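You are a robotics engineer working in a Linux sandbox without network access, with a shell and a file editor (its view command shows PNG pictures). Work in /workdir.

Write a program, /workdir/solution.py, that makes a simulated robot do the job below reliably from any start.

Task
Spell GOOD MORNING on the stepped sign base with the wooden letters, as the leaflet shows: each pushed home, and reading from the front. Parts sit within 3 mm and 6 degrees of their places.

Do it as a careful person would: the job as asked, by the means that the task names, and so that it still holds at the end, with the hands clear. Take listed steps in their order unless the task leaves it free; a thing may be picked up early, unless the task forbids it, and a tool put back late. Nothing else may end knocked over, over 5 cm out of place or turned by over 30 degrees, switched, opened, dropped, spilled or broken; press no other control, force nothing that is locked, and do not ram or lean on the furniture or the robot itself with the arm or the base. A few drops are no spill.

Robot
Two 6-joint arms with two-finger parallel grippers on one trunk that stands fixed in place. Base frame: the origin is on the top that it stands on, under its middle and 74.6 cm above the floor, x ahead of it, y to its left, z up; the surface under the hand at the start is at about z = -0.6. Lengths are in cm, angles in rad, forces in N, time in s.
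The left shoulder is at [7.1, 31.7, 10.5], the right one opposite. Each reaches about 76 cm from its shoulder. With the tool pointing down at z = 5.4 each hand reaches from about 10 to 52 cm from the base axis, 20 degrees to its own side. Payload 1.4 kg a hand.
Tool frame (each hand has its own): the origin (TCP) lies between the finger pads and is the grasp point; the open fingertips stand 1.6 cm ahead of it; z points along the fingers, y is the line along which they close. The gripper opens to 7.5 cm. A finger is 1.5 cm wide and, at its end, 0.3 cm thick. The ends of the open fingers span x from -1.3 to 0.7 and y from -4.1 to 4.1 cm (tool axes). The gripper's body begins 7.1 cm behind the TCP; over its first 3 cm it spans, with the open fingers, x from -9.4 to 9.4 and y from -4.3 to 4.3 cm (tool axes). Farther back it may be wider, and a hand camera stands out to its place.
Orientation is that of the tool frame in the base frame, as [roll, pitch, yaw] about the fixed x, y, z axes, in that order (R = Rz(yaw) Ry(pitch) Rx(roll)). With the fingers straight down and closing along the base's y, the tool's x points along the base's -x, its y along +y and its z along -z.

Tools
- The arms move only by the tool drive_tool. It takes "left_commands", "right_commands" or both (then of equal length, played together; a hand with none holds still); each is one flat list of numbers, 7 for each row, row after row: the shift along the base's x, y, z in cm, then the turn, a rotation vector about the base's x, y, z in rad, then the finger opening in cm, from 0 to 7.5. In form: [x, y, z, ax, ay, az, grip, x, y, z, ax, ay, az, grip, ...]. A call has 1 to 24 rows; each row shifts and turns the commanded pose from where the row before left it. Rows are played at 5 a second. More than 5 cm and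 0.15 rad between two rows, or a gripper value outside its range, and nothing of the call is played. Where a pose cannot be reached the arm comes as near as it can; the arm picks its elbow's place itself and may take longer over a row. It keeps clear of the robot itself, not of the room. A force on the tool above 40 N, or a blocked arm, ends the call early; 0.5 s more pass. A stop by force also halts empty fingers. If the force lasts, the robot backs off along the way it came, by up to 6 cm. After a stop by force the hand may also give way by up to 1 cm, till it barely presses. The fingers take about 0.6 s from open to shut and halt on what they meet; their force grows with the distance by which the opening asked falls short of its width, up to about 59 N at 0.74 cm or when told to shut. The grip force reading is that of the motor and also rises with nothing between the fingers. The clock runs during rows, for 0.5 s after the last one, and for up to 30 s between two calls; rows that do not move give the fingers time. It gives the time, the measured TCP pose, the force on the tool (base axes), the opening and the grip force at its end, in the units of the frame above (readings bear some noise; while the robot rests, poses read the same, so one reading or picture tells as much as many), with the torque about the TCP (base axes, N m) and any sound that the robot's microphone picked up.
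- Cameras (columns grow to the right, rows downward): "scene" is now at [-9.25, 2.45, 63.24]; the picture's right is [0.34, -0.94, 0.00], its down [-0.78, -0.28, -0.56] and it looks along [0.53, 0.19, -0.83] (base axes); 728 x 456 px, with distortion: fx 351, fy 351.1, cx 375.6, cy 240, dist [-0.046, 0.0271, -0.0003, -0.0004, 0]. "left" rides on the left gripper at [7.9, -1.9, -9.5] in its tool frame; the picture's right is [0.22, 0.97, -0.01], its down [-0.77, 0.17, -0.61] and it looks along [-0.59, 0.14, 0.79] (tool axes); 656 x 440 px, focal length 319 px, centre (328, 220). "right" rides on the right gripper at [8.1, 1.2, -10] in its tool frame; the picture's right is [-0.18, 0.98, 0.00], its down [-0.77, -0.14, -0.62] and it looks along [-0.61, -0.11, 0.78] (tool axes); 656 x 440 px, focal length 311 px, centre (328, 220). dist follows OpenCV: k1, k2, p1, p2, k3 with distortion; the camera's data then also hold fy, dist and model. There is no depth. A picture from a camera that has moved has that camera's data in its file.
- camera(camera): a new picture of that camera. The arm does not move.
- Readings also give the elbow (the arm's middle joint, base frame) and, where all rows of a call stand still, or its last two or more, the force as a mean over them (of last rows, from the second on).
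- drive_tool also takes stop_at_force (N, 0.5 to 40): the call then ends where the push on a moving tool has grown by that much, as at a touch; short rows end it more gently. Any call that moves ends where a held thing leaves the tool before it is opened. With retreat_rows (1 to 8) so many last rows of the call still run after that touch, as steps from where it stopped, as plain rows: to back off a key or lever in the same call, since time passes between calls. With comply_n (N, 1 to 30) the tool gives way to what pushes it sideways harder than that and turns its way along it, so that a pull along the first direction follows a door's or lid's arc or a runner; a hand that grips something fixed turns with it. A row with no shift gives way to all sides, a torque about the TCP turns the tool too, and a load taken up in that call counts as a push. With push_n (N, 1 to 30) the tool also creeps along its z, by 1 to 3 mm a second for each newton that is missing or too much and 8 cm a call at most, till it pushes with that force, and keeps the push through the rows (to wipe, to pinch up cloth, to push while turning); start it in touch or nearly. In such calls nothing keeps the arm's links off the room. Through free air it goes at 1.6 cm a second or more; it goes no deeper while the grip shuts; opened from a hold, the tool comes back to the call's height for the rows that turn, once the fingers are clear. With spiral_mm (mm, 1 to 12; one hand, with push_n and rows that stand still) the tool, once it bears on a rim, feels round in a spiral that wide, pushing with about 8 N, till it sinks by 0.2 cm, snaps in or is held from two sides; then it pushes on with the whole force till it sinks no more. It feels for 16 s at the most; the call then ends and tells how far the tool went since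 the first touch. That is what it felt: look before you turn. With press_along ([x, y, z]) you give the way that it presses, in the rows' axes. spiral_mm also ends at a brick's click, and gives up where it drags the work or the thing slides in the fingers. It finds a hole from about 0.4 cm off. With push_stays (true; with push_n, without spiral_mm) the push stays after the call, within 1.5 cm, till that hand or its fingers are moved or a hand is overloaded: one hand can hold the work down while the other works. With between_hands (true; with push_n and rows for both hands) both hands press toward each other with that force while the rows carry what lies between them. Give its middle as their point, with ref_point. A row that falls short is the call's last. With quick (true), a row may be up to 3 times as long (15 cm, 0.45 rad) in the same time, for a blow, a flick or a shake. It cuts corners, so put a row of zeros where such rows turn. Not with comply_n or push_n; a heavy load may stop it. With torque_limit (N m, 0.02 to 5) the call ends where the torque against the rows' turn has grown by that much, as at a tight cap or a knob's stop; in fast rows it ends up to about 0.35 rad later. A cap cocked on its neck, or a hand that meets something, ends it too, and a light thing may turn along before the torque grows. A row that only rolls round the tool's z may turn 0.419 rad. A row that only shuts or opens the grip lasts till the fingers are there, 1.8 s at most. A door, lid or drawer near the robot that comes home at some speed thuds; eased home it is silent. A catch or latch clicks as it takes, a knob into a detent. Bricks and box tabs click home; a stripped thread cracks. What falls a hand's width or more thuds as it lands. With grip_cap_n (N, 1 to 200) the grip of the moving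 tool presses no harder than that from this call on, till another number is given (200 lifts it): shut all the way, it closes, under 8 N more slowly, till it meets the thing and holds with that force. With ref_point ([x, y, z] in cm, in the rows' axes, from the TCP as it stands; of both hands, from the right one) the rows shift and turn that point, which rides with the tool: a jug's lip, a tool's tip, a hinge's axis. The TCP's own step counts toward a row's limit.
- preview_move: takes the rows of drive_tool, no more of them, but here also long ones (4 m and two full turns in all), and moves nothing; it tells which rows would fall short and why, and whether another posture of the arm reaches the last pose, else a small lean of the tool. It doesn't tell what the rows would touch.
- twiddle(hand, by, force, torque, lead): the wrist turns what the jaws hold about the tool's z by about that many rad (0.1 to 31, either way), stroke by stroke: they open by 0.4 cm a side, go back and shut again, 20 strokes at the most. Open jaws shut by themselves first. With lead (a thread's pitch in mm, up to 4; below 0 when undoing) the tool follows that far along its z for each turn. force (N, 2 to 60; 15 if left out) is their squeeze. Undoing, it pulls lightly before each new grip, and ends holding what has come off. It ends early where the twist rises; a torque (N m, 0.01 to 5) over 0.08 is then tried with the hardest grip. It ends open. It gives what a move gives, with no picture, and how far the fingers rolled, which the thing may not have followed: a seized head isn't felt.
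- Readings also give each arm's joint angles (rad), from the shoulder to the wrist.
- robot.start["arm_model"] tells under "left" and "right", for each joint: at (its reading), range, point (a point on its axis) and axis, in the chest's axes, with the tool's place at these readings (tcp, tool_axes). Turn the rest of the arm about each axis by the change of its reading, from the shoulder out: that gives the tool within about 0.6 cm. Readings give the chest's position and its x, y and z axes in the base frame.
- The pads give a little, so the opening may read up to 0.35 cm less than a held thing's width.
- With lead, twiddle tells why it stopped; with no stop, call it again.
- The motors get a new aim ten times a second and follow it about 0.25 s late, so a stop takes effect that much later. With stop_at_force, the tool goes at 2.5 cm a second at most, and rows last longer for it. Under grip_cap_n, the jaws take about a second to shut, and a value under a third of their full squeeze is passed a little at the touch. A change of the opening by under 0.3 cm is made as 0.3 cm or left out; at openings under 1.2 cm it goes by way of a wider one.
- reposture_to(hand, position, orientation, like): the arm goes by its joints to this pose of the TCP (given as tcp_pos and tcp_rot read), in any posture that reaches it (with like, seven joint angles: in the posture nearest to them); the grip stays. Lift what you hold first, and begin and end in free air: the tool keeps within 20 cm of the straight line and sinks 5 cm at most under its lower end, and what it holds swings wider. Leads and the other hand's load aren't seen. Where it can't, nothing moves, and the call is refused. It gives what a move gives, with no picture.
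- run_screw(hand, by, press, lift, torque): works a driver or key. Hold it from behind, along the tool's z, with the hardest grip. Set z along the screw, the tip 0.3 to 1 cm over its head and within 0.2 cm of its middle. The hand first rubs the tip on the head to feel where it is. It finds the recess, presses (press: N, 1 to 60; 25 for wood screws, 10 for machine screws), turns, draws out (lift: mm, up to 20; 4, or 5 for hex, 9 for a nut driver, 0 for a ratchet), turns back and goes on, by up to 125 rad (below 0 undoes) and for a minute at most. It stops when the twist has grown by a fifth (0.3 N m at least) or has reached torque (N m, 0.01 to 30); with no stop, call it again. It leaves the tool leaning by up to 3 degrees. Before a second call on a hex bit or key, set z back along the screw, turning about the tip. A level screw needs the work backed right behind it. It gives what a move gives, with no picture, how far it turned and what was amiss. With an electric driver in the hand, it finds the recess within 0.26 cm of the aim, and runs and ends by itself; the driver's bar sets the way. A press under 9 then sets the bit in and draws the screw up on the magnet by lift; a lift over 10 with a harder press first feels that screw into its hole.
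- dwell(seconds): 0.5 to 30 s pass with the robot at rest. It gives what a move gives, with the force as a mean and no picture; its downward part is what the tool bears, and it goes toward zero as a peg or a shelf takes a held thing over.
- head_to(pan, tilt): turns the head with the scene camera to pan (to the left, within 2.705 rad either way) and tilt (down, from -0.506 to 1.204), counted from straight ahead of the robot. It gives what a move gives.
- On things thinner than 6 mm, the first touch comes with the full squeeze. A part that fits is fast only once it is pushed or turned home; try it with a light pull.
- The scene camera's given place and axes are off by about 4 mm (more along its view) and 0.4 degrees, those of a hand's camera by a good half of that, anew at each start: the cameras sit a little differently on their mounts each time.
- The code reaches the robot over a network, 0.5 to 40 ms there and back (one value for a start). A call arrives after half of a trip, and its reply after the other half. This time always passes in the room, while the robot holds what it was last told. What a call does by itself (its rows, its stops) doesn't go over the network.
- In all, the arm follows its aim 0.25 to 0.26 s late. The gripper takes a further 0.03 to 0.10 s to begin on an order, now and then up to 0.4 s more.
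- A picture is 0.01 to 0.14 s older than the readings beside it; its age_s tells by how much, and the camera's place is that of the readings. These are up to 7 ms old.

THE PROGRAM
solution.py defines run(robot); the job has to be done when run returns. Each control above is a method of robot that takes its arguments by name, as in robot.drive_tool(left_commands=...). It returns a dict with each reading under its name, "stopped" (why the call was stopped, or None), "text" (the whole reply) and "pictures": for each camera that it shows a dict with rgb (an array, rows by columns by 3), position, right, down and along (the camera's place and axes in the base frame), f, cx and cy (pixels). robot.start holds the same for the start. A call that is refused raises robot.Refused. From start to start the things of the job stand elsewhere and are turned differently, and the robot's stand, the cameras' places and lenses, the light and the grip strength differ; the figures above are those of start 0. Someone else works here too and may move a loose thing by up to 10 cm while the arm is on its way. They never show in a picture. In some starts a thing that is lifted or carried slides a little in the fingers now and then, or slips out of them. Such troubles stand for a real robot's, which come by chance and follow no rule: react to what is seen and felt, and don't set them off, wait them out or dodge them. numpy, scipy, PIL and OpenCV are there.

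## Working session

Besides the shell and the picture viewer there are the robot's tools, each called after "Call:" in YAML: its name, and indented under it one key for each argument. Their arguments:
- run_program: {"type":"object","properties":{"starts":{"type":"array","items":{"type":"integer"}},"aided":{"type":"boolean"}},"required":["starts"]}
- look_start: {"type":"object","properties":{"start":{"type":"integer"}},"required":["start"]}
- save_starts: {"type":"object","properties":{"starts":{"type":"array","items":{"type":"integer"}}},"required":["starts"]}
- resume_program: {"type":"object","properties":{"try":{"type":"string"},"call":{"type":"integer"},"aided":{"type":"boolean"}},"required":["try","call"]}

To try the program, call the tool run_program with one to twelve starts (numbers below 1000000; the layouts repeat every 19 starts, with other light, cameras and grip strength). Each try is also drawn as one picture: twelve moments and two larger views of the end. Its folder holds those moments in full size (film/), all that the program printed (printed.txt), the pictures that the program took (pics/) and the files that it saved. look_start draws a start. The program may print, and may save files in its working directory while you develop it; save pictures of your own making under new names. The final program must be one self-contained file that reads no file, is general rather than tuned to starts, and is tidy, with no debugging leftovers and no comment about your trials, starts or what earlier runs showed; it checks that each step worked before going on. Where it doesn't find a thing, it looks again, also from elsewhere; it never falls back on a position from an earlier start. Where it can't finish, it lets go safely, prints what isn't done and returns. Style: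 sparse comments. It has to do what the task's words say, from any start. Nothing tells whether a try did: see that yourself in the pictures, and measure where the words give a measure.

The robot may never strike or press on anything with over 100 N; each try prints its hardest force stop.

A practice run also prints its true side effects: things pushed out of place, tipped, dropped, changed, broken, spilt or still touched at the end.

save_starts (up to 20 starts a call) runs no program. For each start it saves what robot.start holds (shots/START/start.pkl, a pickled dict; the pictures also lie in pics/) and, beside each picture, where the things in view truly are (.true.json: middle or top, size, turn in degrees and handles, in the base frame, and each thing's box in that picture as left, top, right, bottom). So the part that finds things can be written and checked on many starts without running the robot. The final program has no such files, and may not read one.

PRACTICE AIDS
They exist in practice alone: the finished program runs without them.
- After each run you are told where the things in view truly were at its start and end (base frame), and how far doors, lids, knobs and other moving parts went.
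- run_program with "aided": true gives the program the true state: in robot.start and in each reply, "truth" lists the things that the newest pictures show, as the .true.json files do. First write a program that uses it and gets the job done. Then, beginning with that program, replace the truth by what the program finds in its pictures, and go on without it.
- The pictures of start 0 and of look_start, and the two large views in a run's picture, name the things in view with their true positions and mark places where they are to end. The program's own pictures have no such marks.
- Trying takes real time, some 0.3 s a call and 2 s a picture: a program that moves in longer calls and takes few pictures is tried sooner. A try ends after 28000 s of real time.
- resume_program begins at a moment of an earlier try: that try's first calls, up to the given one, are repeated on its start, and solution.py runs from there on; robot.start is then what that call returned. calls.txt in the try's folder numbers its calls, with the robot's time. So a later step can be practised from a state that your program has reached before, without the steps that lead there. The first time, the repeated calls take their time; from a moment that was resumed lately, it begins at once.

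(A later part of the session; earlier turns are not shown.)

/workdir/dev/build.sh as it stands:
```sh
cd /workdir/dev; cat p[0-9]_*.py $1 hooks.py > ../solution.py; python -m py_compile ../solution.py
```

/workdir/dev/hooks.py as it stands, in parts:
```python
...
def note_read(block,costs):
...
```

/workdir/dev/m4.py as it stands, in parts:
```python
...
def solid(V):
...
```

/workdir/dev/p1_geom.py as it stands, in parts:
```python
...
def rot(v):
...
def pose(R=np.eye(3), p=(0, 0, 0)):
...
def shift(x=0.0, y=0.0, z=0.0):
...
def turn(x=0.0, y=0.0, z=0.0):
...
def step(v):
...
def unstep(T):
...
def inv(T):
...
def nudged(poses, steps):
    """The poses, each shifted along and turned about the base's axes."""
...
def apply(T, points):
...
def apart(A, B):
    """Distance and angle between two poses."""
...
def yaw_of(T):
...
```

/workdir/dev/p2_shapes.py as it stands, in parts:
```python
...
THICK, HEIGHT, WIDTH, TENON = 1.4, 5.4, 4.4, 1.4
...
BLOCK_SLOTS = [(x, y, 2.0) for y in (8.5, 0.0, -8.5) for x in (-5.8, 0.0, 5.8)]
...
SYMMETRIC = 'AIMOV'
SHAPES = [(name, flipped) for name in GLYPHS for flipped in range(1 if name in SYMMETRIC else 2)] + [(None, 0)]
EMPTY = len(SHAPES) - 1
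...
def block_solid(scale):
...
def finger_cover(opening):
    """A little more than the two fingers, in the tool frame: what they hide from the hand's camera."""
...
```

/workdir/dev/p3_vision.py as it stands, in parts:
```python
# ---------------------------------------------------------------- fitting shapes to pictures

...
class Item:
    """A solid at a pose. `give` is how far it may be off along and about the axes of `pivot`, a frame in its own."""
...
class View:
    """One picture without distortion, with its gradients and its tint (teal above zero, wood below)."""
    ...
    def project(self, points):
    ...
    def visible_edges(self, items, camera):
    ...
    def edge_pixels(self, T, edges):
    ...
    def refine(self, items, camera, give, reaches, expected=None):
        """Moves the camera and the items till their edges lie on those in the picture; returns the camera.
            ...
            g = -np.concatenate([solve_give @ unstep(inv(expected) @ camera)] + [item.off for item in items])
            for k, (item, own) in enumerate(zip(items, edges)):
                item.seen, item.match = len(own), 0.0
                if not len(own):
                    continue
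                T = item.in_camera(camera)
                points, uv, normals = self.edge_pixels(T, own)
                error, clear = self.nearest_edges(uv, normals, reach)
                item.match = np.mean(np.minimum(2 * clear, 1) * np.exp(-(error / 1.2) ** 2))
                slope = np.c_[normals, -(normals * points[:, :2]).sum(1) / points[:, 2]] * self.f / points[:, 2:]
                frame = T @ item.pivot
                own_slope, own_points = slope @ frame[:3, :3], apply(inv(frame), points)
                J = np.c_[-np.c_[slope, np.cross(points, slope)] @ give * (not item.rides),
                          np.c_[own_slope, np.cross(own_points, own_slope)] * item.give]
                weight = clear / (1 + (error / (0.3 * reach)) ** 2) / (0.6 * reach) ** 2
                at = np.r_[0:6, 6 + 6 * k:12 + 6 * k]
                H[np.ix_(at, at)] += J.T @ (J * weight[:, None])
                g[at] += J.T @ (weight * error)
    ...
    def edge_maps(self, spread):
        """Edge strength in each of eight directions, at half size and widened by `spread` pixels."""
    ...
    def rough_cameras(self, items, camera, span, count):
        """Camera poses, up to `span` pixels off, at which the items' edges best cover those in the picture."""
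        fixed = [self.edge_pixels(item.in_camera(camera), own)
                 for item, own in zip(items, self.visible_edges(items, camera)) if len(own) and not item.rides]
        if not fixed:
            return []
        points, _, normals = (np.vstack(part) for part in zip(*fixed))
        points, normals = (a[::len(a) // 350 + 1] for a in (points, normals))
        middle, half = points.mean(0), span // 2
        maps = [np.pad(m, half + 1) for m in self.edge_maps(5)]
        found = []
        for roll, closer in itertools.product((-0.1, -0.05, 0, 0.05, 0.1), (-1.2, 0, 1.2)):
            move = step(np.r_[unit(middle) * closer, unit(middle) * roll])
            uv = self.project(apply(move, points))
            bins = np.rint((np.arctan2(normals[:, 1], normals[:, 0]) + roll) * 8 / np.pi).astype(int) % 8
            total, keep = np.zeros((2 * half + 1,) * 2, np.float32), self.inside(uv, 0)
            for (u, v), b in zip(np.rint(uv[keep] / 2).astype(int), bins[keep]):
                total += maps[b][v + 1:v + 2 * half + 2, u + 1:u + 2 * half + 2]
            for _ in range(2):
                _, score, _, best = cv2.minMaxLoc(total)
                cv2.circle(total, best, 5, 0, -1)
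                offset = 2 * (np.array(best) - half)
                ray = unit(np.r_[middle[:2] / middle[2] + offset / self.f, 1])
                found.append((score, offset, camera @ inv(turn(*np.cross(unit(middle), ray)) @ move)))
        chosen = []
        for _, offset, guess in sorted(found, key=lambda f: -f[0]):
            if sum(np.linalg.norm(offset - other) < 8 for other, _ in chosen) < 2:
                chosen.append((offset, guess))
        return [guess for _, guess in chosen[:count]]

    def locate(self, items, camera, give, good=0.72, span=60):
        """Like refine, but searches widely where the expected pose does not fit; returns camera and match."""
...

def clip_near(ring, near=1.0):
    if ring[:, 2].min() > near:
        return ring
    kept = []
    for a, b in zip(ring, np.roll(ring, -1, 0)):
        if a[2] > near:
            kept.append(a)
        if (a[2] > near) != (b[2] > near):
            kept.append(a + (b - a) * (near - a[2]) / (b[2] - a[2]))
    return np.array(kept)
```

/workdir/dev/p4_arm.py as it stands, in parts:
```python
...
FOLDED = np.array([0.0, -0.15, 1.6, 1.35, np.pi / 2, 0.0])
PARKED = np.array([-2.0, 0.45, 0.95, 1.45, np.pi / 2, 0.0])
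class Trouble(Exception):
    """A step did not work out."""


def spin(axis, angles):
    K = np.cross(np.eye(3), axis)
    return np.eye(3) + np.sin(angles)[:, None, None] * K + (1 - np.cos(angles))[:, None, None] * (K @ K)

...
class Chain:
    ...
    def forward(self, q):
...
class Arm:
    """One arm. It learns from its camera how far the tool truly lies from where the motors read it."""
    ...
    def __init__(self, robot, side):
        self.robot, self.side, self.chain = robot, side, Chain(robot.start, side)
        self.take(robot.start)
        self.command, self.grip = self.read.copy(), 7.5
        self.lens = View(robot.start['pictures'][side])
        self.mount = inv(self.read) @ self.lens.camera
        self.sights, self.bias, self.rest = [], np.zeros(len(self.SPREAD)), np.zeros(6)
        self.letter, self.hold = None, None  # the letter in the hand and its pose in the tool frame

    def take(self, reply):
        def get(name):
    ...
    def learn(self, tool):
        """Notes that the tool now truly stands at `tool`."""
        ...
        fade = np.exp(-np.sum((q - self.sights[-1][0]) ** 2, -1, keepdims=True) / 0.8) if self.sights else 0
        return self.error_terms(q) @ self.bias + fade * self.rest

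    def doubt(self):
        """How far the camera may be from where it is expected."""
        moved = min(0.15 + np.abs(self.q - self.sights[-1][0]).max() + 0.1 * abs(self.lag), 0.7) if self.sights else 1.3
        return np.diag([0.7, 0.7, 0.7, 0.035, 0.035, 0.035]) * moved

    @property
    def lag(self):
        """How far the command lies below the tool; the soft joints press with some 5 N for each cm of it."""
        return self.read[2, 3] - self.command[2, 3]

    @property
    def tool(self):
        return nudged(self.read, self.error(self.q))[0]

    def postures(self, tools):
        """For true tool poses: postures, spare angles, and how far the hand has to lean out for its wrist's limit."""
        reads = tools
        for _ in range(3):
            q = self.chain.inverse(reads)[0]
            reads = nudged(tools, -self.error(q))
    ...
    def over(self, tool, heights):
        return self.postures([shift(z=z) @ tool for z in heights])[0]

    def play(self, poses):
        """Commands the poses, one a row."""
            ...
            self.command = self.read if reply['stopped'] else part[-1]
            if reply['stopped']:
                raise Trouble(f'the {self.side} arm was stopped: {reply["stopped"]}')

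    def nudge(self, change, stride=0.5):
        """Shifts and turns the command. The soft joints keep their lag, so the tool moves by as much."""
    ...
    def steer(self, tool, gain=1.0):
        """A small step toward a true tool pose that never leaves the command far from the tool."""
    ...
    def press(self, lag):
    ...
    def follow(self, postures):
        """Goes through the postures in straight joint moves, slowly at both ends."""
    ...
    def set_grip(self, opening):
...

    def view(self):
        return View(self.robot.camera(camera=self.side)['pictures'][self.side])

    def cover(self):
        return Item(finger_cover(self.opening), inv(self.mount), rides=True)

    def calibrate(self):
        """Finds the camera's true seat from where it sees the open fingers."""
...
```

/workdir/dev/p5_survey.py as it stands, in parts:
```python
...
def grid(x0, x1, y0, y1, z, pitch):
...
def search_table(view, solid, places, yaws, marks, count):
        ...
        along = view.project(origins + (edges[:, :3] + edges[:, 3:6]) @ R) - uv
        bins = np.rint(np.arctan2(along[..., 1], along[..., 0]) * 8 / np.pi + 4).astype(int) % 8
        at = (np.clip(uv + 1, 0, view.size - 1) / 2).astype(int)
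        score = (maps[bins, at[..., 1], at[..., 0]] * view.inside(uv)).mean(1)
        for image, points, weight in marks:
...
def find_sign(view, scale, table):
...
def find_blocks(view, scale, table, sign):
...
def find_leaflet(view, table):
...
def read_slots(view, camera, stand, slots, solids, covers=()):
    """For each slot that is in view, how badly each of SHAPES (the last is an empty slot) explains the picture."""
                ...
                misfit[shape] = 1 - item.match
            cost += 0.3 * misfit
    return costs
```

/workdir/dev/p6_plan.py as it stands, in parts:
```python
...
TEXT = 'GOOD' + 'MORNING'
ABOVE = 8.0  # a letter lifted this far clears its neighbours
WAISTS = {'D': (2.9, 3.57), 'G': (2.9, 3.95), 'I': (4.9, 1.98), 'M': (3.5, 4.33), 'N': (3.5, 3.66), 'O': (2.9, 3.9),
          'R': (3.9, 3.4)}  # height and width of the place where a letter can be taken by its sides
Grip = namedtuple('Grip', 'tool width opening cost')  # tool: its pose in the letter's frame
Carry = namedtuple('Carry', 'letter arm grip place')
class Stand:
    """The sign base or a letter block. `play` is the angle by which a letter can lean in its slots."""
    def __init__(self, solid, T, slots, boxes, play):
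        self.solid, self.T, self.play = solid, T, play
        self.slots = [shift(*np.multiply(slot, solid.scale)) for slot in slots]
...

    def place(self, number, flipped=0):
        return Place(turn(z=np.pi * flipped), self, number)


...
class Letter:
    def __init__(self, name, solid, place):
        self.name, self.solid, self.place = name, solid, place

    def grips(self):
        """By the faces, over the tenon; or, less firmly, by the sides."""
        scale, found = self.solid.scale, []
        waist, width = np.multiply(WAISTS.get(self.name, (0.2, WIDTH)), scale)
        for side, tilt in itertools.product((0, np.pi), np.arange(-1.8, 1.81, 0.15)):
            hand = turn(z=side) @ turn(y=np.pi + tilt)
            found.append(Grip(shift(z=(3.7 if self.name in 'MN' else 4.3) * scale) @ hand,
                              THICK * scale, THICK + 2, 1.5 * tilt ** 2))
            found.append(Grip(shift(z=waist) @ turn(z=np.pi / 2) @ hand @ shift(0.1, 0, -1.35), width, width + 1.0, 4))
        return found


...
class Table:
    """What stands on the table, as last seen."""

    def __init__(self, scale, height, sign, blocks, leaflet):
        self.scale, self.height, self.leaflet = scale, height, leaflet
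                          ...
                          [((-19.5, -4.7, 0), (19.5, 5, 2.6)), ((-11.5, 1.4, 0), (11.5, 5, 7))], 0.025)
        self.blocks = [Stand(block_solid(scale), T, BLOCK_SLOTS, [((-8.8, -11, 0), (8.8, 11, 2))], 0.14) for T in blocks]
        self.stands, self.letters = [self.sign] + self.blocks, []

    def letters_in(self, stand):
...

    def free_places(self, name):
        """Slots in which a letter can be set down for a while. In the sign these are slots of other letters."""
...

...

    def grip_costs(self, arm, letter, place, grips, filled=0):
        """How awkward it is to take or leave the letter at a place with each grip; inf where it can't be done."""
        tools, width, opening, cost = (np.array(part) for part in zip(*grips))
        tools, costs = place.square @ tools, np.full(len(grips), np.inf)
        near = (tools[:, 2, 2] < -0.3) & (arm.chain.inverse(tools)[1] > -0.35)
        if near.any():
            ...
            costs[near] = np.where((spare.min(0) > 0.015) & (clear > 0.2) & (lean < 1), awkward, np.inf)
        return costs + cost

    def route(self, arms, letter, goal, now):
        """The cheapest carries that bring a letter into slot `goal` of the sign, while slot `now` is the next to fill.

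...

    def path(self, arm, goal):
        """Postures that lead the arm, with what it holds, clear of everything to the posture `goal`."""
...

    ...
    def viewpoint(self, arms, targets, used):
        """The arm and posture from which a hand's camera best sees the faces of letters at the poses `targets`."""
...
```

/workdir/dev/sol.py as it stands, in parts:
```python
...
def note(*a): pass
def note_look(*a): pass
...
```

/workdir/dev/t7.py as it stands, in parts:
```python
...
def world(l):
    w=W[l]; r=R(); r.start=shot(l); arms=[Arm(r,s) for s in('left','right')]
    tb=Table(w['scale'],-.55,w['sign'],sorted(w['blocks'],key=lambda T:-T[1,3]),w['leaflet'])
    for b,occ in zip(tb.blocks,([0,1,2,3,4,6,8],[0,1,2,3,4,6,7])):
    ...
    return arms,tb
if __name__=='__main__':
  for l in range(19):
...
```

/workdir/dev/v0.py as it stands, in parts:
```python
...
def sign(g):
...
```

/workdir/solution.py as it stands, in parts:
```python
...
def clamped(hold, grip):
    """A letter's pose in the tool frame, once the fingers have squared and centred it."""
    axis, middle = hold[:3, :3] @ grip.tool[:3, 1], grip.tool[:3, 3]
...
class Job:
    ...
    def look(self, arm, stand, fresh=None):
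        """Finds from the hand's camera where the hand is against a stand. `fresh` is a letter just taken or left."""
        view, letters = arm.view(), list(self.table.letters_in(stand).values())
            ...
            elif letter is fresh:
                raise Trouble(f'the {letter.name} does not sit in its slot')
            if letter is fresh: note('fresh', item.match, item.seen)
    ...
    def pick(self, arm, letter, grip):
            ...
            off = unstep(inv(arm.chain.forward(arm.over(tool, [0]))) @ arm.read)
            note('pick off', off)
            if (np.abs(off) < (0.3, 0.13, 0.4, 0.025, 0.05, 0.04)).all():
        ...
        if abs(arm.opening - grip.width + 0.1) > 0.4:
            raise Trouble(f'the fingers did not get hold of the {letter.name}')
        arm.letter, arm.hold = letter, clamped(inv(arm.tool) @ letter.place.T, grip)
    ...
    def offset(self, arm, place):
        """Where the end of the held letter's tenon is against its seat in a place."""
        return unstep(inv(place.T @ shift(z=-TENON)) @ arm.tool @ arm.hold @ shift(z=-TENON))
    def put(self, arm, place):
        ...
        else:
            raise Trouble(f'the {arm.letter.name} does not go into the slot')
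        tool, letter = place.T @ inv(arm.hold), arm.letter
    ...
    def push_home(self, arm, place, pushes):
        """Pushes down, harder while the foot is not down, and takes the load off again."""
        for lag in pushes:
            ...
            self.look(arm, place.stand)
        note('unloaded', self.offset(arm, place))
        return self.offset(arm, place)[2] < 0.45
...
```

View /workdir/tmp/a.png

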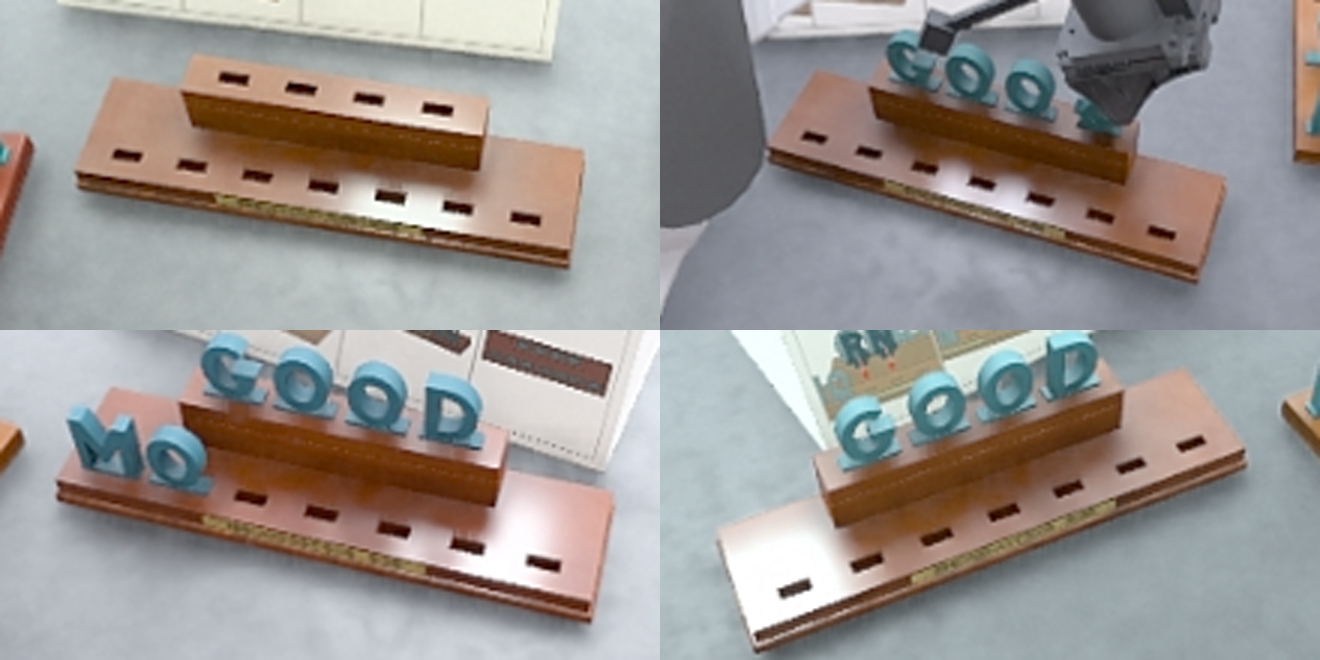

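```bash
cd /workdir/dev && mkdir -p old && cp p*.py old/ && python - <<'E'
import re
def sub(f,a,b):
    s=open(f).read(); assert s.count(a)==1,(f,a,s.count(a)); open(f,'w').write(s.replace(a,b))
# vision
sub('p3_vision.py',"""                item.match = np.mean(np.minimum(2 * clear, 1) * np.exp(-(error / 1.2) ** 2))
""","""                item.match = np.average(np.minimum(2 * clear, 1) * np.exp(-(error / 1.2) ** 2),
                                        weights=shares(normals) if item.rides else None)
""")
sub('p3_vision.py',"""def clip_near(""",'''def shares(normals):
    """Weights by which the few level edges of a held letter count as much as its many upright ones."""
    level = np.abs(normals[:, 1]) > 0.7
    return 0.5 / np.where(level, level.sum(), (~level).sum())


def direction_bins(normals, turned=0.0):
    return np.rint((np.arctan2(normals[..., 1], normals[..., 0]) + turned) * 8 / np.pi).astype(int) % 8


def clip_near(''')
sub('p3_vision.py',"""            bins = np.rint((np.arctan2(normals[:, 1], normals[:, 0]) + roll) * 8 / np.pi).astype(int) % 8
""","")
sub('p3_vision.py',"bins[keep]):","direction_bins(normals[keep], roll)):")
sub('p5_survey.py',"""        bins = np.rint(np.arctan2(along[..., 1], along[..., 0]) * 8 / np.pi + 4).astype(int) % 8
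""","")
sub('p5_survey.py',"maps[bins, at","maps[direction_bins(along, np.pi / 2), at")
open('p5_survey.py','a').write('''
def find_held(view, camera, held, others, mount):
    """Fits a letter anew that has slid or turned between the pads."""
    hold, edges = mount @ held.T, view.visible_edges([held, *others], camera)[0]
    normals = view.edge_pixels(held.T, edges)[2]
    maps = np.sqrt(view.edge_maps(3)) + 0.5 * cv2.dilate(view.teal, np.ones((5, 5)))[::2, ::2]
    slides, found, fits = grid(-1.2, 1.2, -1.2, 1.6, 0, 0.08)[:, [0, 2, 1]], [], []
    for angle in np.arange(-0.36, 0.37, 0.03):
        uv = view.project(apply(inv(mount), apply(turn(y=angle) @ hold, edges[:, :3]) + slides[:, None]))
        at = (np.clip(uv + 1, 0, view.size - 1) / 2).astype(int)
        score = maps[direction_bins(normals), at[..., 1], at[..., 0]] @ shares(normals) - 0.3 * abs(angle)
        found.append((score.max(), angle, shift(*slides[score.argmax()]) @ turn(y=angle) @ hold))
    for _, angle, guess in sorted(found, key=lambda f: -f[0])[:6]:
        item = Item(held.solid, inv(mount) @ guess, (0.3, 0.02, 0.3, 0.003, 0.03, 0.003), inv(guess), rides=True)
        item.off[4] = angle / item.give[4]
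        view.refine([item, *others], camera, np.zeros((6, 6)), (3, 2, 2, 1.5, 1.5))
        fits.append(item)
    return max(fits, key=lambda item: item.match - 0.01 * abs(item.off[4]))

''')
# arm
sub('p4_arm.py',"""        self.letter, self.hold = None, None  # the letter in the hand and its pose in the tool frame
""","""        self.letter = self.grasp = self.hold = None  # the letter in the hand, its grip, its pose in the tool frame
""")
sub('p4_arm.py',"""            if reply['stopped']:
                raise""","""            if self.letter and self.opening < self.grasp.width - 0.7:
                raise Changed(f'the {self.part_with().name} has slipped out of the fingers')
            if reply['stopped']:
                raise""")
sub('p4_arm.py',"""    def view(self):""","""    def part_with(self):
        letter, self.letter, self.grasp, self.hold = self.letter, None, None, None
        return letter

    def view(self):""")
sub('p4_arm.py','''    """A step did not work out."""
''','''    """A step did not work out."""


class Changed(Trouble):
    """Things are no longer as they were seen."""
''')
sub('p4_arm.py',"""        return self.postures([shift(z=z) @ tool for z in heights])[0]
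""",'''        """Postures with the tool raised by these heights, leaving out those that are out of reach."""
        q, spare, _ = self.postures([shift(z=z) @ tool for z in heights])
        return q[spare >= min(spare.max(), -0.01)]
''')
# plan
sub('p6_plan.py','''    def __init__(self, name, solid, place):
        self.name, self.solid, self.place = name, solid, place

    def grips(self):
        """By the faces, over the tenon; or, less firmly, by the sides."""
        scale, found = self.solid.scale, []
        waist, width = np.multiply(WAISTS.get(self.name, (0.2, WIDTH)), scale)
        for side, tilt in itertools.product((0, np.pi), np.arange(-1.8, 1.81, 0.15)):
            hand = turn(z=side) @ turn(y=np.pi + tilt)
            found.append(Grip(shift(z=(3.7 if self.name in 'MN' else 4.3) * scale) @ hand,
                              THICK * scale, THICK + 2, 1.5 * tilt ** 2))
            found.append(Grip(shift(z=waist) @ turn(z=np.pi / 2) @ hand @ shift(0.1, 0, -1.35), width, width + 1.0, 4))
        return found
''','''    """It is gripped by its faces, over the tenon, or less firmly by its sides."""

    def __init__(self, name, solid, place):
        self.name, self.solid, self.place, self.doubted, self.grips = name, solid, place, False, []
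        waist, width = np.multiply(WAISTS.get(name, (0.2, WIDTH)), solid.scale)
        for side, tilt in itertools.product((0, np.pi), np.arange(-1.8, 1.81, 0.15)):
            hand = turn(z=side) @ turn(y=np.pi + tilt)
            by_faces = shift(z=(3.7 if name in 'MN' else 4.3) * solid.scale) @ hand
            by_sides = shift(z=waist) @ turn(z=np.pi / 2) @ hand @ shift(0.1, 0, -1.35)
            self.grips += [Grip(by_faces, THICK * solid.scale, THICK + 2, 1.5 * tilt ** 2),
                           Grip(by_sides, width, width + 1.0, 4)]

    @property
    def shape(self):
        return self.name, 0 if self.name in SYMMETRIC else self.place.flipped
''')
sub('p6_plan.py',"""        self.stands, self.letters = [self.sign] + self.blocks, []
""","""        self.letters, self.setbacks = [], []  # setbacks: arms and tool poses with which a step failed

    @property
    def stands(self):
        return [self.sign, *self.blocks]

    def block_near(self, T):
        \"\"\"The known block that this can be, or else a new one.\"\"\"
        for block in self.blocks:
            if apart(block.T, T)[0] < 15:
                return block
        self.blocks.append(Stand(block_solid(self.scale), T, BLOCK_SLOTS, [((-8.8, -11, 0), (8.8, 11, 2))], 0.14))
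        return self.blocks[-1]

    def open_slots(self):
        letters = self.letters_in(self.sign)
        return [number for number, name in enumerate(TEXT)
                if number not in letters or letters[number].shape != (name, 0) or not letters[number].place.home]
""")
sub('p6_plan.py',"""        self.blocks = [Stand(block_solid(scale), T, BLOCK_SLOTS, [((-8.8, -11, 0), (8.8, 11, 2))], 0.14) for T in blocks]
        self.letters, self.setbacks = [], []  # setbacks: arms and tool poses with which a step failed
""","""        self.blocks, self.letters = [], []
        self.setbacks = []  # the arm and the tool pose of each step that failed
""")
sub('p6_plan.py',"sign, blocks, leaflet):","sign, leaflet):")
sub('p6_plan.py',"""    def place(self, number, flipped=0):""","""    def seen_at(self, T):
        distance, angle = apart(self.T, T)
        if distance > 0.4 or angle > 0.02:
            self.T = T

    def place(self, number, flipped=0):""")
sub('p6_plan.py',"""    @property
    def square(self):
        return self.frame @ turn(z=np.pi * self.flipped) if self.stand else self.seat
""","""    @property
    def home(self):
        return bool(self.stand) and self.seat[2, 3] < 0.25 and self.seat[2, 2] > np.cos(0.08)

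    @property
    def square(self):
        return self.frame @ turn(z=np.pi * self.flipped) if self.home else self.T
""")
sub('p6_plan.py',"""        return costs + cost
""","""        for failed_arm, failed in self.setbacks:
            costs += 6 * (failed_arm is arm) * (np.abs(tools - failed) < (0.25, 0.25, 0.25, 1.5)).all((1, 2))
        return costs + cost
""")
sub('p6_plan.py','''        tools, width, opening, cost = (np.array(part) for part in zip(*grips))
        tools, costs = place.square @ tools, np.full(len(grips), np.inf)
''','''        if place is None:
            return np.where([grip is arm.grasp for grip in letter.grips], 0, np.inf)
        tools, width, opening, cost = (np.array(part) for part in zip(*letter.grips))
        tools, costs = place.square @ tools, np.full(len(tools), np.inf)
''')
sub('p6_plan.py',"def grip_costs(self, arm, letter, place, grips, filled=0):","def grip_costs(self, arm, letter, place, filled=0):")
s=open('p6_plan.py').read(); a=s.index("    def route("); b=s.index("    def path(")
open('p6_plan.py','w').write(s[:a]+'''    def route(self, arms, letter, goal=-1, now=0):
        """The cheapest carries that bring a letter into slot `goal` of the sign, while slot `now` is the next to fill.

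        Free slots serve to turn the letter round or to pass it to the other hand. It waits for its turn in a block,
        and that is also where it goes if it has no goal.
        """
        free = self.free_places(letter.name)
        goals = [self.sign.place(goal, flipped) for flipped in range(1 + (letter.name in SYMMETRIC))]
        if goal < 0:
            goals = [place for place in free if place.stand is not self.sign]
        for stops in ([], free):
            places = [letter.place, *stops, *goals]
            in_sign = np.array([place.number if place and place.stand is self.sign else -1 for place in places])
            early = (0 <= in_sign) & (in_sign < goal) & (goal > now)
            costs = np.array([np.concatenate([self.grip_costs(arm, letter, place, 0 if soon else goal) for arm in arms])
                              for place, soon in zip(places, early)])
            both = costs[:, None] + costs
            steps = both.min(2) + 3 + 2 * early + (in_sign >= 0)
            steps[early, -len(goals):] = np.inf
            total, before = dijkstra(steps, indices=0, return_predecessors=True)
            end = len(places) - len(goals) + total[-len(goals):].argmin()
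            if total[end] < 8:
                break
        way, at = [], end
        while before[at] >= 0:
            arm, grip = divmod(both[before[at], at].argmin(), len(letter.grips))
            way.insert(0, Carry(letter, arms[arm], letter.grips[grip], places[at]))
            at = before[at]
        return total[end], way

'''+s[b:])
E
cat > p7_job.py <<'E'

# ---------------------------------------------------------------- the job

HEAD_POSES = [(0.0, 1.0), (0.6, 1.0), (-0.6, 1.0), (0.0, 0.75), (0.0, 1.2)]
PROBES = [(0, 0), (0, 0), (0.17, 0), (-0.17, 0), (0.34, 0), (-0.34, 0), (0, 0.15), (0, -0.15), (0.5, 0), (-0.5, 0)]
OVERHEAD = 15.0  # the hands come and go at this height over the table, above all that stands on it


def clamped(hold, grip):
    """A letter's pose in the tool frame, once the fingers have squared and centred it."""
    axis, middle = hold[:3, :3] @ grip.tool[:3, 1], grip.tool[:3, 3]
    hold = nudged(hold, np.r_[0, 0, 0, np.cross(axis, (0, 1, 0))][None])[0]
    return shift(y=-apply(hold, middle)[1]) @ hold


def grounded(view, item, height):
    """A fitted pose, moved along the line of sight onto the table."""
    eye = view.camera[:3, 3]
    ray = item.T[:3, 3] - eye
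    return pose(rot((0, 0, yaw_of(item.T))), eye + ray * (height - eye[2]) / ray[2])


class Job:
    def __init__(self, robot):
        self.robot, self.table = robot, None
        self.arms = [Arm(robot, side) for side in ('left', 'right')]
        self.rechecked = set()  # stands that a hand saw well off their place, and that the head has checked since

    # ------------------------------------------------------------ looking

    def scenes(self):
        """Pictures from the head: as it stands, then turned to other sides."""
        for head in [None, *HEAD_POSES]:
            if head:
                self.robot.head_to(pan=head[0], tilt=head[1])
            yield View(self.robot.camera(camera='scene')['pictures']['scene'])

    def find_stands(self):
        """Finds the sign base and the letter blocks; returns for each a picture that shows it."""
        views = {}
        for view in self.scenes():
            scale, height = (self.table.scale, self.table.height) if self.table else (0.96, -0.6)
            signs = [item for item in find_sign(view, scale, height) if item.match > 0.45]
            if not signs and not views:
                continue
            blocks = find_blocks(view, scale, height, signs[0].T if signs else self.table.sign.T)
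            note('scene', [round(i.match, 2) for i in signs + blocks])
            blocks = [item for item in blocks if item.match > 0.46]
            if not self.table:
                leaflet, eye = find_leaflet(view, height)[0], view.camera[2, 3]
                height += 0.6 * np.clip(leaflet.T[2, 3] - 0.5 - height, -0.8, 0.8)
                scale *= (eye - height) / (eye - np.mean([item.T[2, 3] for item in 2 * signs + blocks]))
                self.table = Table(scale, height, grounded(view, signs[0], height), leaflet.T)
            for item in signs + blocks:
                T = grounded(view, item, height)
                stand = self.table.sign if item in signs else self.table.block_near(T)
                if stand not in views:
                    stand.seen_at(T @ turn(z=np.pi * (item in blocks and apart(T, stand.T)[1] > np.pi / 2)))
                    views[stand] = view
            if len(views) >= 3:
                break
        if not self.table:
            raise Trouble('the sign base is not to be seen')
        note('scale', scale, 'height', height, [unstep(s.T)[[0, 1, 5]] for s in self.table.stands])
        return views

    def read_letters(self, views):
        """Reads the slots, first roughly from the head's pictures, then from close by till every one is clear."""
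        table, costs, used, seen = self.table, {}, [], set()

        def read(view, camera, stand, weight, covers=()):
            slots = [stand.T @ slot for slot in stand.slots]
            found = read_slots(view, camera, Item(stand.solid, stand.T), slots, table.solids, covers)
            for number, cost in found.items():
                costs[stand, number] = costs.get((stand, number), 0) + weight * cost
                table.fill(stand, number, SHAPES[costs[stand, number].argmin()])
            return {(stand, number) for number in found}

        def unclear(stand, number):
            slot, letter = (stand, number), table.letters_in(stand).get(number)
            return (slot not in costs or letter and letter.doubted
                    or np.diff(np.sort(costs[slot]))[0] < (0.06 if slot in seen else 0.15))

        for stand in table.stands:
            letters = table.letters_in(stand)
            for number in range(len(stand.slots) * stand.known):
                shape = letters[number].shape if number in letters else SHAPES[EMPTY]
                costs[stand, number] = np.array([0.2 * (other != shape) for other in SHAPES])
            if stand in views:
                read(views[stand], views[stand].camera, stand, 0.3)
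        for stand in table.stands:
            for _ in range(4):
                targets = [stand.T @ slot for number, slot in enumerate(stand.slots) if unclear(stand, number)]
                if not targets:
                    break
                arm, posture = table.viewpoint(self.arms, targets, used)
                used.append(posture)
                self.travel(arm, posture)
                seen |= read(*self.look(arm, stand), stand, 1.0, arm.covers())
                note_read(stand, costs)
            stand.known = True

    def look(self, arm, stand, fresh=None):
        """Finds from the hand's camera where the hand is against a stand. `fresh` is a letter just taken or left."""
        view, letters = arm.view(), list(self.table.letters_in(stand).values())
        play = np.array([0.6, 0.6, 0, 0.03, 0.03, 0.4]) * stand.play + (0.02, 0.02, 0.02, 0.003, 0.003, 0.01)
        items = [Item(letter.solid, letter.place.T, play * (1, 1, 10 if letter is fresh else 1, 1, 1, 1))
                 for letter in letters]
        items += [Item(stand.solid, stand.T), *arm.covers(arm.letter is fresh)]
        camera, match = view.locate(items, arm.tool @ arm.mount, arm.doubt())
        note_look(arm, view, items, camera, match)
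        suspect = match < 0.6 or arm.sights and apart(arm.tool, camera @ inv(arm.mount))[0] > 2.0
        if match < 0.45 or suspect and stand not in self.rechecked:
            self.rechecked.add(stand)
            raise Changed('a stand does not seem to be where it was')
        if not suspect:
            self.rechecked.discard(stand)
        arm.learn(camera @ inv(arm.mount))
        for letter, item in zip(letters, items):
            if item.match > 0.55 and item.seen > 40:
                letter.place.seat, letter.doubted = step(unstep(inv(letter.place.frame) @ item.T)), False
            elif letter is fresh or item.match < 0.3 and item.seen > 80:
                letter.doubted = True
                note('doubted', letter.name, item.match, item.seen)
            if letter is fresh: note('fresh', item.match, item.seen)
        if arm.letter:
            held = items[-1]
            if held.match < 0.58 and held.seen > 30 and arm.letter is not fresh:
                slid = find_held(view, camera, held, items[-2:-1], arm.mount)
                note('SLID?', held.match, slid.match, unstep(arm.mount @ slid.T @ inv(arm.hold)))
                held = slid if slid.match > max(0.62, held.match + 0.13) else held
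            arm.hold = step(unstep(arm.mount @ held.T))
        return view, camera

    # ------------------------------------------------------------ moving letters

    def travel(self, arm, posture):
        for other in self.arms:
            if other is not arm:
                self.park(other)
        arm.follow(self.table.path(arm, posture))

    def park(self, arm):
        if np.abs(arm.q - PARKED).max() > 0.2:
            arm.follow(self.table.path(arm, PARKED))

    def way_up(self, arm, tool, start=0.5):
        """Postures straight above a tool pose, up to where the hand and what it holds are overhead."""
        lowest = min(tool[2, 3], (tool @ arm.hold)[2, 3]) if arm.letter else tool[2, 3]
        top = max(self.table.height + OVERHEAD - lowest, ABOVE if arm.letter else 6)
        return arm.over(tool, np.linspace(start, top, 8))

    def come_down(self, arm, place, height):
        """Brings the hand over a place, looks, and lowers it to that height above the place."""
        def way():
            return self.way_up(arm, place.square @ (inv(arm.hold) if arm.letter else arm.grasp.tool), height)

        self.travel(arm, way()[-1])
        self.look(arm, place.stand)
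        arm.follow(way()[::-1])

    def pick(self, arm, letter, grip):
        place, tool = letter.place, letter.place.square @ grip.tool
        arm.grip, arm.grasp = grip.opening, grip
        self.come_down(arm, place, 0)
        self.look(arm, place.stand)
        for _ in range(5):
            off = unstep(inv(arm.chain.forward(arm.over(tool, [0]))) @ arm.read)
            note('pick off', off)
            if (np.abs(off) < (0.3, 0.13, 0.4, 0.025, 0.05, 0.04)).all():
                break
            arm.steer(tool, 0.8)
        arm.set_grip(0)
        note('closed', arm.opening)
        if abs(arm.opening - grip.width + 0.1) > 0.4:
            letter.doubted = True
            arm.set_grip(grip.opening)
            raise Trouble(f'the fingers did not get hold of the {letter.name}')
        arm.letter, arm.hold, letter.place = letter, clamped(inv(arm.tool) @ place.T, grip), None
        self.look(arm, place.stand, letter)
        note('hold', unstep(grip.tool @ arm.hold))
        arm.follow(self.way_up(arm, tool))

    def offset(self, arm, place):
        """Where the end of the held letter's tenon is against its seat in a place."""
        return unstep(inv(place.T @ shift(z=-TENON)) @ arm.tool @ arm.hold @ shift(z=-TENON))

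    def put(self, arm, place):
        self.come_down(arm, place, TENON + 0.8)
        for aside in PROBES:
            self.look(arm, place.stand)
            if self.enter(arm, place, aside) and self.push_home(arm, place):
                break
            arm.nudge(np.array([0, 0, arm.lag + TENON + 1.0 - self.offset(arm, place)[2], 0, 0, 0]))
        else:
            raise Trouble(f'the {arm.letter.name} does not go into the slot')
        opening, letter = arm.grasp.opening, arm.part_with()
        letter.place = place
        arm.set_grip(opening)
        arm.follow(self.way_up(arm, arm.tool))
        self.look(arm, place.stand, letter)
        note('seat', unstep(inv(place.frame @ turn(z=np.pi * place.flipped)) @ place.T))
        if letter.doubted or not place.home:
            raise Trouble(f'the {letter.name} does not sit in its slot')

    def enter(self, arm, place, aside):
        """Lowers the tenon step by step, steering it over the slot; False if it comes down on the rim."""
        tenon, unloaded, on_rim = TENON * self.table.scale, arm.lag, 0
        for count in range(16):
            off = self.offset(arm, place)
            note('enter', off, 'lag', arm.lag, aside)
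            on_rim += arm.lag > unloaded + 0.9
            if off[2] < tenon - 0.55 or on_rim > 2:
                break
            astray = np.abs(off[:2] - aside).max() > 0.11 and tenon + 0.1 < off[2] < tenon + 0.55 and count < 6
            sink = 0.05 if astray else np.clip(unloaded + 1.4 - arm.lag, 0, 0.45)
            arm.steer(place.T @ shift(*aside, off[2] - sink) @ inv(arm.hold), 0.8)
        return off[2] < tenon - 0.3

    def push_home(self, arm, place):
        """Pushes down, harder while the foot is not down, and takes the load off again."""
        for lag in (1.5, 3.0, 4.5):
            arm.press(lag + np.clip(self.offset(arm, place)[2], 0, 1))
            off = self.offset(arm, place)
            note('pushed', off, arm.force)
            if not 0.2 < off[2] < TENON - 0.5:
                break
        arm.press(0.2)
        if off[2] > 0.1:
            self.look(arm, place.stand)
        note('unloaded', self.offset(arm, place))
        return self.offset(arm, place)[2] < 0.45

    def withdraw(self):
        for arm in self.arms:
            if np.abs(arm.q - PARKED).max() > 0.2 and arm.tool[2, 3] < self.table.height + OVERHEAD:
                arm.follow(self.way_up(arm, arm.tool))
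            self.park(arm)

    # ------------------------------------------------------------ the order of work

    def choose(self):
        """Gives each open slot the letter that is easiest to bring there."""
        table, slots, chosen = self.table, self.table.open_slots(), {}
        done = [letter for number, letter in table.letters_in(table.sign).items() if number not in slots]
        for name in sorted({TEXT[slot] for slot in slots}):
            goals = [slot for slot in slots if TEXT[slot] == name]
            letters = [letter for letter in table.letters if letter.name == name and letter not in done]
            costs = [[min(table.route(self.arms, letter, goal, slots[0])[0], 1000) for letter in letters]
                     for goal in goals]
            note('choose', name, np.array(costs).ravel())
            for row, column in zip(*linear_sum_assignment(costs)):
                chosen[goals[row]] = letters[column]
        return chosen

    def carries(self):
        """The carries that fill the open slots in their order."""
        table, chosen = self.table, self.choose()
        unsure = sorted(chosen, reverse=True)
        for arm in self.arms:
            if arm.letter and arm.letter is not chosen.get(min(chosen, default=None)):
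                yield from table.route(self.arms, arm.letter)[1]
        for now, letter in sorted(chosen.items()):
            in_the_way = table.letters_in(table.sign).get(now, letter)
            if in_the_way is not letter:
                for other in [letter] * (not letter.place) + [in_the_way]:
                    yield from table.route(self.arms, other)[1]
            # Later letters that have to change hands do so first, while the sign has free slots for it.
            for goal in [goal for goal in unsure if goal > now and letter.place]:
                way = table.route(self.arms, chosen[goal], goal, now)[1]
                early = [count for count, carry in enumerate(way)
                         if carry.place.stand is table.sign and carry.place.number < goal]
                yield from way[:early[-1] + 2] if early else ()
                if way:
                    unsure.remove(goal)
            yield from table.route(self.arms, letter, now, now)[1]

    def carry(self, letter, arm, grip, place):
        note('CARRY', letter.name, arm.side, 'w %.1f' % grip.width, 'axis', grip.tool[:3, 2], 'from', letter.place and letter.place.stand and (self.table.stands.index(letter.place.stand), letter.place.number), 'to', place.stand and (self.table.stands.index(place.stand), place.number, place.flipped))
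        try:
            if letter.place:
                self.pick(arm, letter, grip)
            self.put(arm, place)
        except Trouble as trouble:
            if not isinstance(trouble, Changed):
                self.table.setbacks.append((arm, (letter.place or place).square @ grip.tool))
            raise

    def work(self):
        """Looks the table over and does what is left to do; False if there is nothing that can be done."""
        if self.table:
            self.withdraw()
        else:
            for arm in self.arms:
                arm.follow([np.r_[arm.q[0], FOLDED[1:]], np.r_[-1.5, FOLDED[1:]], PARKED])
                arm.calibrate()
        self.read_letters(self.find_stands())
        held = [arm.letter for arm in self.arms]
        self.table.letters = [letter for letter in self.table.letters if letter.place or letter in held]
        worked = False
        for carry in self.carries():
            self.carry(*carry)
            worked = True
        return worked


def run(robot):
    job = Job(robot)
    for _ in range(10):
        try:
            if not job.work():
                break
        except (Trouble, robot.Refused) as trouble:
            print(trouble)
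            note('TROUBLE', trouble)
    slots = job.table.open_slots() if job.table else range(len(TEXT))
    if slots:
        print('Not done: the sign lacks', ', '.join(f'the {TEXT[slot]} in slot {slot + 1}' for slot in slots))
E
python - <<'E'
def sub(f,a,b):
    s=open(f).read(); assert s.count(a)==1,(f,a,s.count(a)); open(f,'w').write(s.replace(a,b))
sub('p4_arm.py',"""    def cover(self):
        return Item(finger_cover(self.opening), inv(self.mount), rides=True)
""",'''    def covers(self, settling=False):
        """What rides with the camera: the fingers and the held letter, which may still be settling between them."""
        items = [Item(finger_cover(self.opening), inv(self.mount), rides=True)]
        if self.letter:
            give = np.array([0.06, 0.08, 0.03, 0.008, 0.008, 0.008]) * settling
            items.append(Item(self.letter.solid, inv(self.mount) @ self.hold, give, inv(self.hold), rides=True))
        return items
''')
sub('p6_plan.py',"self.solid, self.T, self.play = solid, T, play","self.solid, self.T, self.play, self.known = solid, T, play, False")
sub('p6_plan.py',"""    def free_places(""","""    def fill(self, stand, number, shape):
        \"\"\"Notes which of SHAPES stands in a slot.\"\"\"
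        (name, flipped), known = shape, self.letters_in(stand).get(number)
        if not known or known.shape != shape:
            self.letters = [letter for letter in self.letters if letter is not known]
            if name:
                self.letters.append(Letter(name, self.solids[name], stand.place(number, flipped)))

    def free_places(""")
sub('p5_survey.py',"            cost += 0.3 * misfit\n","""            cost += 0.3 * misfit
            if covers and misfit.min() > 0.55:
                cost[:EMPTY] += 1.0  # seen from close by, it is nothing that stands in the slot
""")
E
cat > t10.py <<'E'
from t7 import *
rng=np.random.default_rng(int(sys.argv[1]))
for l in range(19):
    arms,tb=world(l); t0=time.time()
    tb.letters=[Letter(str(n),tb.solids[n],L.place.stand.place(L.place.number,int(rng.random()<.4))) for L,n in zip(tb.letters,rng.permutation(list('ADEGGIMNNOOORV')))]
    j=Job.__new__(Job);j.arms=arms;j.table=tb;out=[]
    for L,a,g,p in j.carries():
        L.place=p;out.append(f"{L.name}{a.side[0]}{'*' if g.width>1.6 else ''}{'SLR'[tb.stands.index(p.stand)]}{p.number}")
    print(l,len(out),tb.open_slots(),'%.0f'%(time.time()-t0),' '.join(out) if len(out)>12 else '')
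E
python - <<'E'
s=open('t7.py').read()
s=s.replace("tb=Table(w['scale'],-.55,w['sign'],sorted(w['blocks'],key=lambda T:-T[1,3]),w['leaflet'])","tb=Table(w['scale'],-.55,w['sign'],w['leaflet']);[tb.block_near(T) for T in sorted(w['blocks'],key=lambda T:-T[1,3])]")
open('t7.py','w').write(s[:s.index("if __name__")])
E
sh build.sh && python t10.py 5
```

```text
0 15 [] 12 GlS0 OlS1 OrS2 DlL5 DlS3 MrS10 MlS4 OlS5 RrS10 RlS6 NlL2 NlS7 IrS8 NrS9 GrS10
1 11 [] 8 
2 12 [] 5 
3 13 [] 7 GlS0 OrS1 OrS2 DrS3 MlS4 OlS5 RlL6 RlS6 NrS7 IrS8 NlL7 NrS9 GrS10
4 14 [] 10 GlL5 GrS0 OrS1 OrS2 DrS3 MlS4 OrS5 RrS6 NlL8 NrS7 IlL8 IrS8 NrS9 GrS10
5 11 [] 3 
6 12 [] 6 
7 12 [] 6 
8 13 [] 9 GlS0 OlS1 OrS2 DrR5 DrS3 MrR6 MlS4 OlS5 RrS6 NlS7 IlS8 NlS9 GrS10
9 12 [] 9 
10 12 [] 6 
11 12 [] 9 
12 13 [] 7 GlS0 OrS1 OrS2 DrR2 DrS3 MlS4 OrS5 RlL5 RlS6 NlS7 IrS8 NrS9 GlS10
13 12 [] 7 
14 14 [] 12 GlS0 OlS1 OlL8 OrS2 DrS3 MrS4 OlS5 RrR6 RrS6 NlL8 NrS7 IlS8 NrS9 GrS10
15 13 [] 8 GlS0 OlS1 OlS2 DlS3 MlL5 MlS4 OlS5 RlS6 NrR6 NlS7 IlS8 NlS9 GlS10
16 12 [] 5 
17 11 [] 6 
18 11 [] 4 
```

Call:
run_program:
  starts: [39,42]

```text
start 39: the program ran to its end; ended at 687 s after 429 calls; force stops 0; side effects: none; picture: runs/011_start39/film.png
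truly, at the start (base frame, cm): wooden n letter middle [20.8, 46.5, 3.4], turned -100.0 degrees; wooden o letter middle [38.4, 55.0, 3.4], turned -103.0 degrees; wooden r letter middle [44.3, -17.8, 3.4], turned 105.0 degrees; wooden g letter middle [36.5, -20.1, 3.4], turned 105.0 degrees; wooden m letter middle [28.7, -22.3, 3.4], turned 100.0 degrees; wooden i letter middle [45.8, -23.1, 3.4], turned 113.0 degrees; wooden o letter middle [22.4, 57.4, 3.4], turned -97.0 degrees; wooden d letter middle [36.8, 44.1, 3.4], turned 83.0 degrees; wooden o letter middle [27.2, -17.0, 3.4], turned 106.0 degrees; wooden n letter middle [30.4, 56.2, 3.4], turned 87.0 degrees; wooden g letter middle [42.7, -12.5, 3.4], turned 113.0 degrees; letter block middle [36.5, -20.1, 0.5], turned -74.0 degrees; wooden e letter middle [29.6, 50.8, 3.4], turned -99.0 degrees; wooden v letter middle [35.0, -14.8, 3.4], turned -74.0 degrees; letter block middle [29.6, 50.8, 0.5], turned -99.0 degrees; wooden a letter middle [37.6, 49.6, 3.4], turned -99.0 degrees
truly, at the end (base frame, cm): wooden n letter middle [20.8, 46.5, 3.4], turned -100.0 degrees; wooden o letter middle [40.8, 15.3, 8.1], turned 89.0 degrees; wooden r letter middle [35.9, 22.9, 3.9], turned -91.0 degrees; wooden g letter middle [35.2, 3.2, 3.9], turned -93.0 degrees; wooden m letter middle [36.2, 32.7, 3.9], turned 88.0 degrees; wooden i letter middle [35.6, 13.0, 3.9], turned -91.0 degrees; wooden o letter middle [41.0, 20.2, 8.1], turned 89.0 degrees; wooden d letter middle [40.6, 10.3, 8.1], turned -91.0 degrees; wooden o letter middle [36.1, 27.8, 3.9], turned 88.0 degrees; wooden n letter middle [35.4, 8.1, 3.9], turned -92.0 degrees; wooden g letter middle [41.1, 25.1, 8.1], turned -91.0 degrees
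Not done: the sign lacks the N in slot 8

start 42: the program ran to its end; ended at 511 s after 311 calls; force stops 0; side effects: none; picture: runs/011_start42/film.png
truly, at the start (base frame, cm): wooden n letter middle [35.7, -47.3, 3.1], turned -92.0 degrees; wooden o letter middle [19.2, -48.7, 3.1], turned -84.0 degrees; wooden r letter middle [36.2, -52.9, 3.1], turned -84.0 degrees; wooden g letter middle [27.9, -53.6, 3.1], turned -88.0 degrees; wooden m letter middle [39.6, 23.7, 3.1], turned -64.0 degrees; wooden i letter middle [29.5, 6.4, 3.1], turned -65.0 degrees; wooden o letter middle [44.4, 13.5, 3.1], turned -65.0 degrees; wooden d letter middle [19.7, -54.3, 3.1], turned 95.0 degrees; wooden o letter middle [24.7, 16.6, 3.1], turned -65.0 degrees; wooden n letter middle [36.6, -58.6, 3.1], turned 95.0 degrees; wooden g letter middle [32.1, 20.1, 3.1], turned -58.0 degrees; wooden a letter middle [42.0, 18.6, 3.1], turned -64.0 degrees; wooden v letter middle [27.5, -48.0, 3.1], turned -85.0 degrees; letter block middle [27.9, -53.6, 0.2], turned -85.0 degrees; wooden e letter middle [34.6, 15.1, 3.1], turned -64.0 degrees; letter block middle [34.6, 15.1, 0.2], turned -64.0 degrees
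truly, at the end (base frame, cm): wooden n letter middle [35.6, -20.0, 3.7], turned -88.0 degrees; wooden o letter middle [41.0, -22.3, 8.0], turned 92.0 degrees; wooden r letter middle [35.5, -15.0, 3.7], turned -88.0 degrees; wooden g letter middle [36.2, -35.1, 3.7], turned -88.0 degrees; wooden m letter middle [35.1, -4.8, 3.7], turned -88.0 degrees; wooden i letter middle [35.8, -25.1, 3.7], turned 92.0 degrees; wooden o letter middle [35.3, -9.9, 3.7], turned -88.0 degrees; wooden d letter middle [41.1, -27.4, 8.0], turned -88.0 degrees; wooden o letter middle [40.8, -17.3, 8.0], turned -89.0 degrees; wooden n letter middle [36.0, -30.1, 3.7], turned -88.0 degrees; wooden g letter middle [40.6, -12.3, 8.0], turned -87.0 degrees; stepped sign base middle [38.1, -19.9, 2.6], turned -88.0 degrees; wooden v letter middle [27.5, -48.0, 3.1], turned -85.0 degrees; leaflet middle [60.5, -28.9, 12.5], turned -77.0 degrees; letter block middle [27.9, -53.6, 0.2], turned -85.0 degrees; wooden e letter middle [34.5, 15.1, 3.1], turned -64.0 degrees
a stand does not seem to be where it was
```

```bash
cd /workdir/dev && cat > judge.py <<'E'
# summarises runs from their notes
import sys,glob,re
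for a in sys.argv[1:]:
  for d in sorted(glob.glob(f'/workdir/runs/{a}*')):
    t=open(d+'/notes.txt').read(); out=[]
    for c in t.split(' CARRY ')[1:]:
        held=[float(x) for x in re.findall(r'held ([\d.]+)',c)]; m=[float(x) for x in re.findall(r' m ([\d.]+)',c)]; fr=re.findall(r'fresh ([\d.]+)',c)
        e=c.count('] enter'); mm=min(m+[.99]); f=float((fr+[0])[0])
        out.append(c[0]+c[2]+(' e%d'%e)*(e>9)+(' m%02d'%(100*mm))*(mm<.68)+(' f%02d'%(100*f))*(f<.68)+''.join(' s%02d>%02d'%(100*float(a),100*float(b)) for a,b in re.findall(r'SLID\? (\S+) (\S+)',c)[:4]))
    print(d.split('/')[-1],re.findall(r'scale (\S+)',t)[:1],re.findall(r'read (\S+)',t),'|'.join(out),re.findall(r'(\d+)\] (?:TROUBLE|doubted) (.{0,40})',t))
E
python judge.py 011; grep -h "read\|choose\|scene" ../runs/011_start39/notes.txt | head -14; grep -B2 -A4 TROUBLE ../runs/011_start42/notes.txt | cut -c1-170;  grep -m4 look ../runs/011_start39/notes.txt
```

```text
011_start39 ['0.951'] ['OAdnE.O.e', 'OAdnE.O.N', 'grIVg.OM.'] Gr e17 s57>65|Gl|Ol|Ol|Dl|Mr m66 s27>73|Ml|Ol e46 s23>69 s55>43|Rr s44>79|Rl|Ir s55>65|Nl|Nr m66 s42>78|Gr m64 []
011_start42 ['0.960'] ['NRnVG.Od.', 'NRnVG.Od.', 'MAOGE.O.I', 'GOODMORNING', 'GOODMORNING'] Gl s41>68|Or|Or|Dr|Ml|Ol|Rr s21>71|Rr f67|Nr|Ir|Nr m67|Gr [('297', 'a stand does not seem to be where it was')]
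[7] scene [np.float64(0.89), np.float64(0.58), np.float64(0.59)]
[9] read OAdnE.O.e [0.13 0.47 0.22 0.3  0.2  0.93 0.01 0.23 0.01]
[11] read OAdnE.O.N [0.25 0.47 0.22 0.48 0.2  1.4  0.12 0.95 0.25]
[15] read grIVg.OM. [0.1  0.2  0.57 0.44 0.08 0.92 0.09 0.29 0.95]
[15] choose D [4.885]
[15] choose G [10.042 10.068  6.216  5.675]
[15] choose I [10.417]
[15] choose M [8.816]
[15] choose N [1000.    1000.       5.929   11.161]
[15] choose O [4.832 4.578 5.81  4.931 4.676 5.822 5.856 5.231 5.787]
[15] choose R [10.784]
[429] choose N [1000]
[294] path margin 6.035
[297]   look r m 0.76 n 2160 surprise [ 2.902 -0.355 -1.165 -0.001  0.005 -0.002]
[297] TROUBLE a stand does not seem to be where it was
[297] path margin 6.034
[304] scene [np.float64(0.45), np.float64(0.82), np.float64(0.21)]
[306] scene [np.float64(0.86), np.float64(0.84)]
[306] scale 0.960 height -1.080 [array([ 34.718, -19.055,  -1.535]), array([ 28.043, -52.804,  -1.487]), array([34.061, 15.466, -1.125])]
[9]   look l m 0.84 n 1121 surprise [ 0.819  0.571 -0.796 -0.04  -0.026  0.037]
[11]   look l m 0.78 n 1317 surprise [-0.099 -0.098 -0.108  0.    -0.006  0.007]
[15]   look r m 0.78 n 1659 surprise [ 0.304 -0.218 -0.417  0.004 -0.03   0.   ]
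[17]   look r m 0.75 n 284 surprise [ 0.37  -0.056  0.448 -0.004  0.004  0.003]
```

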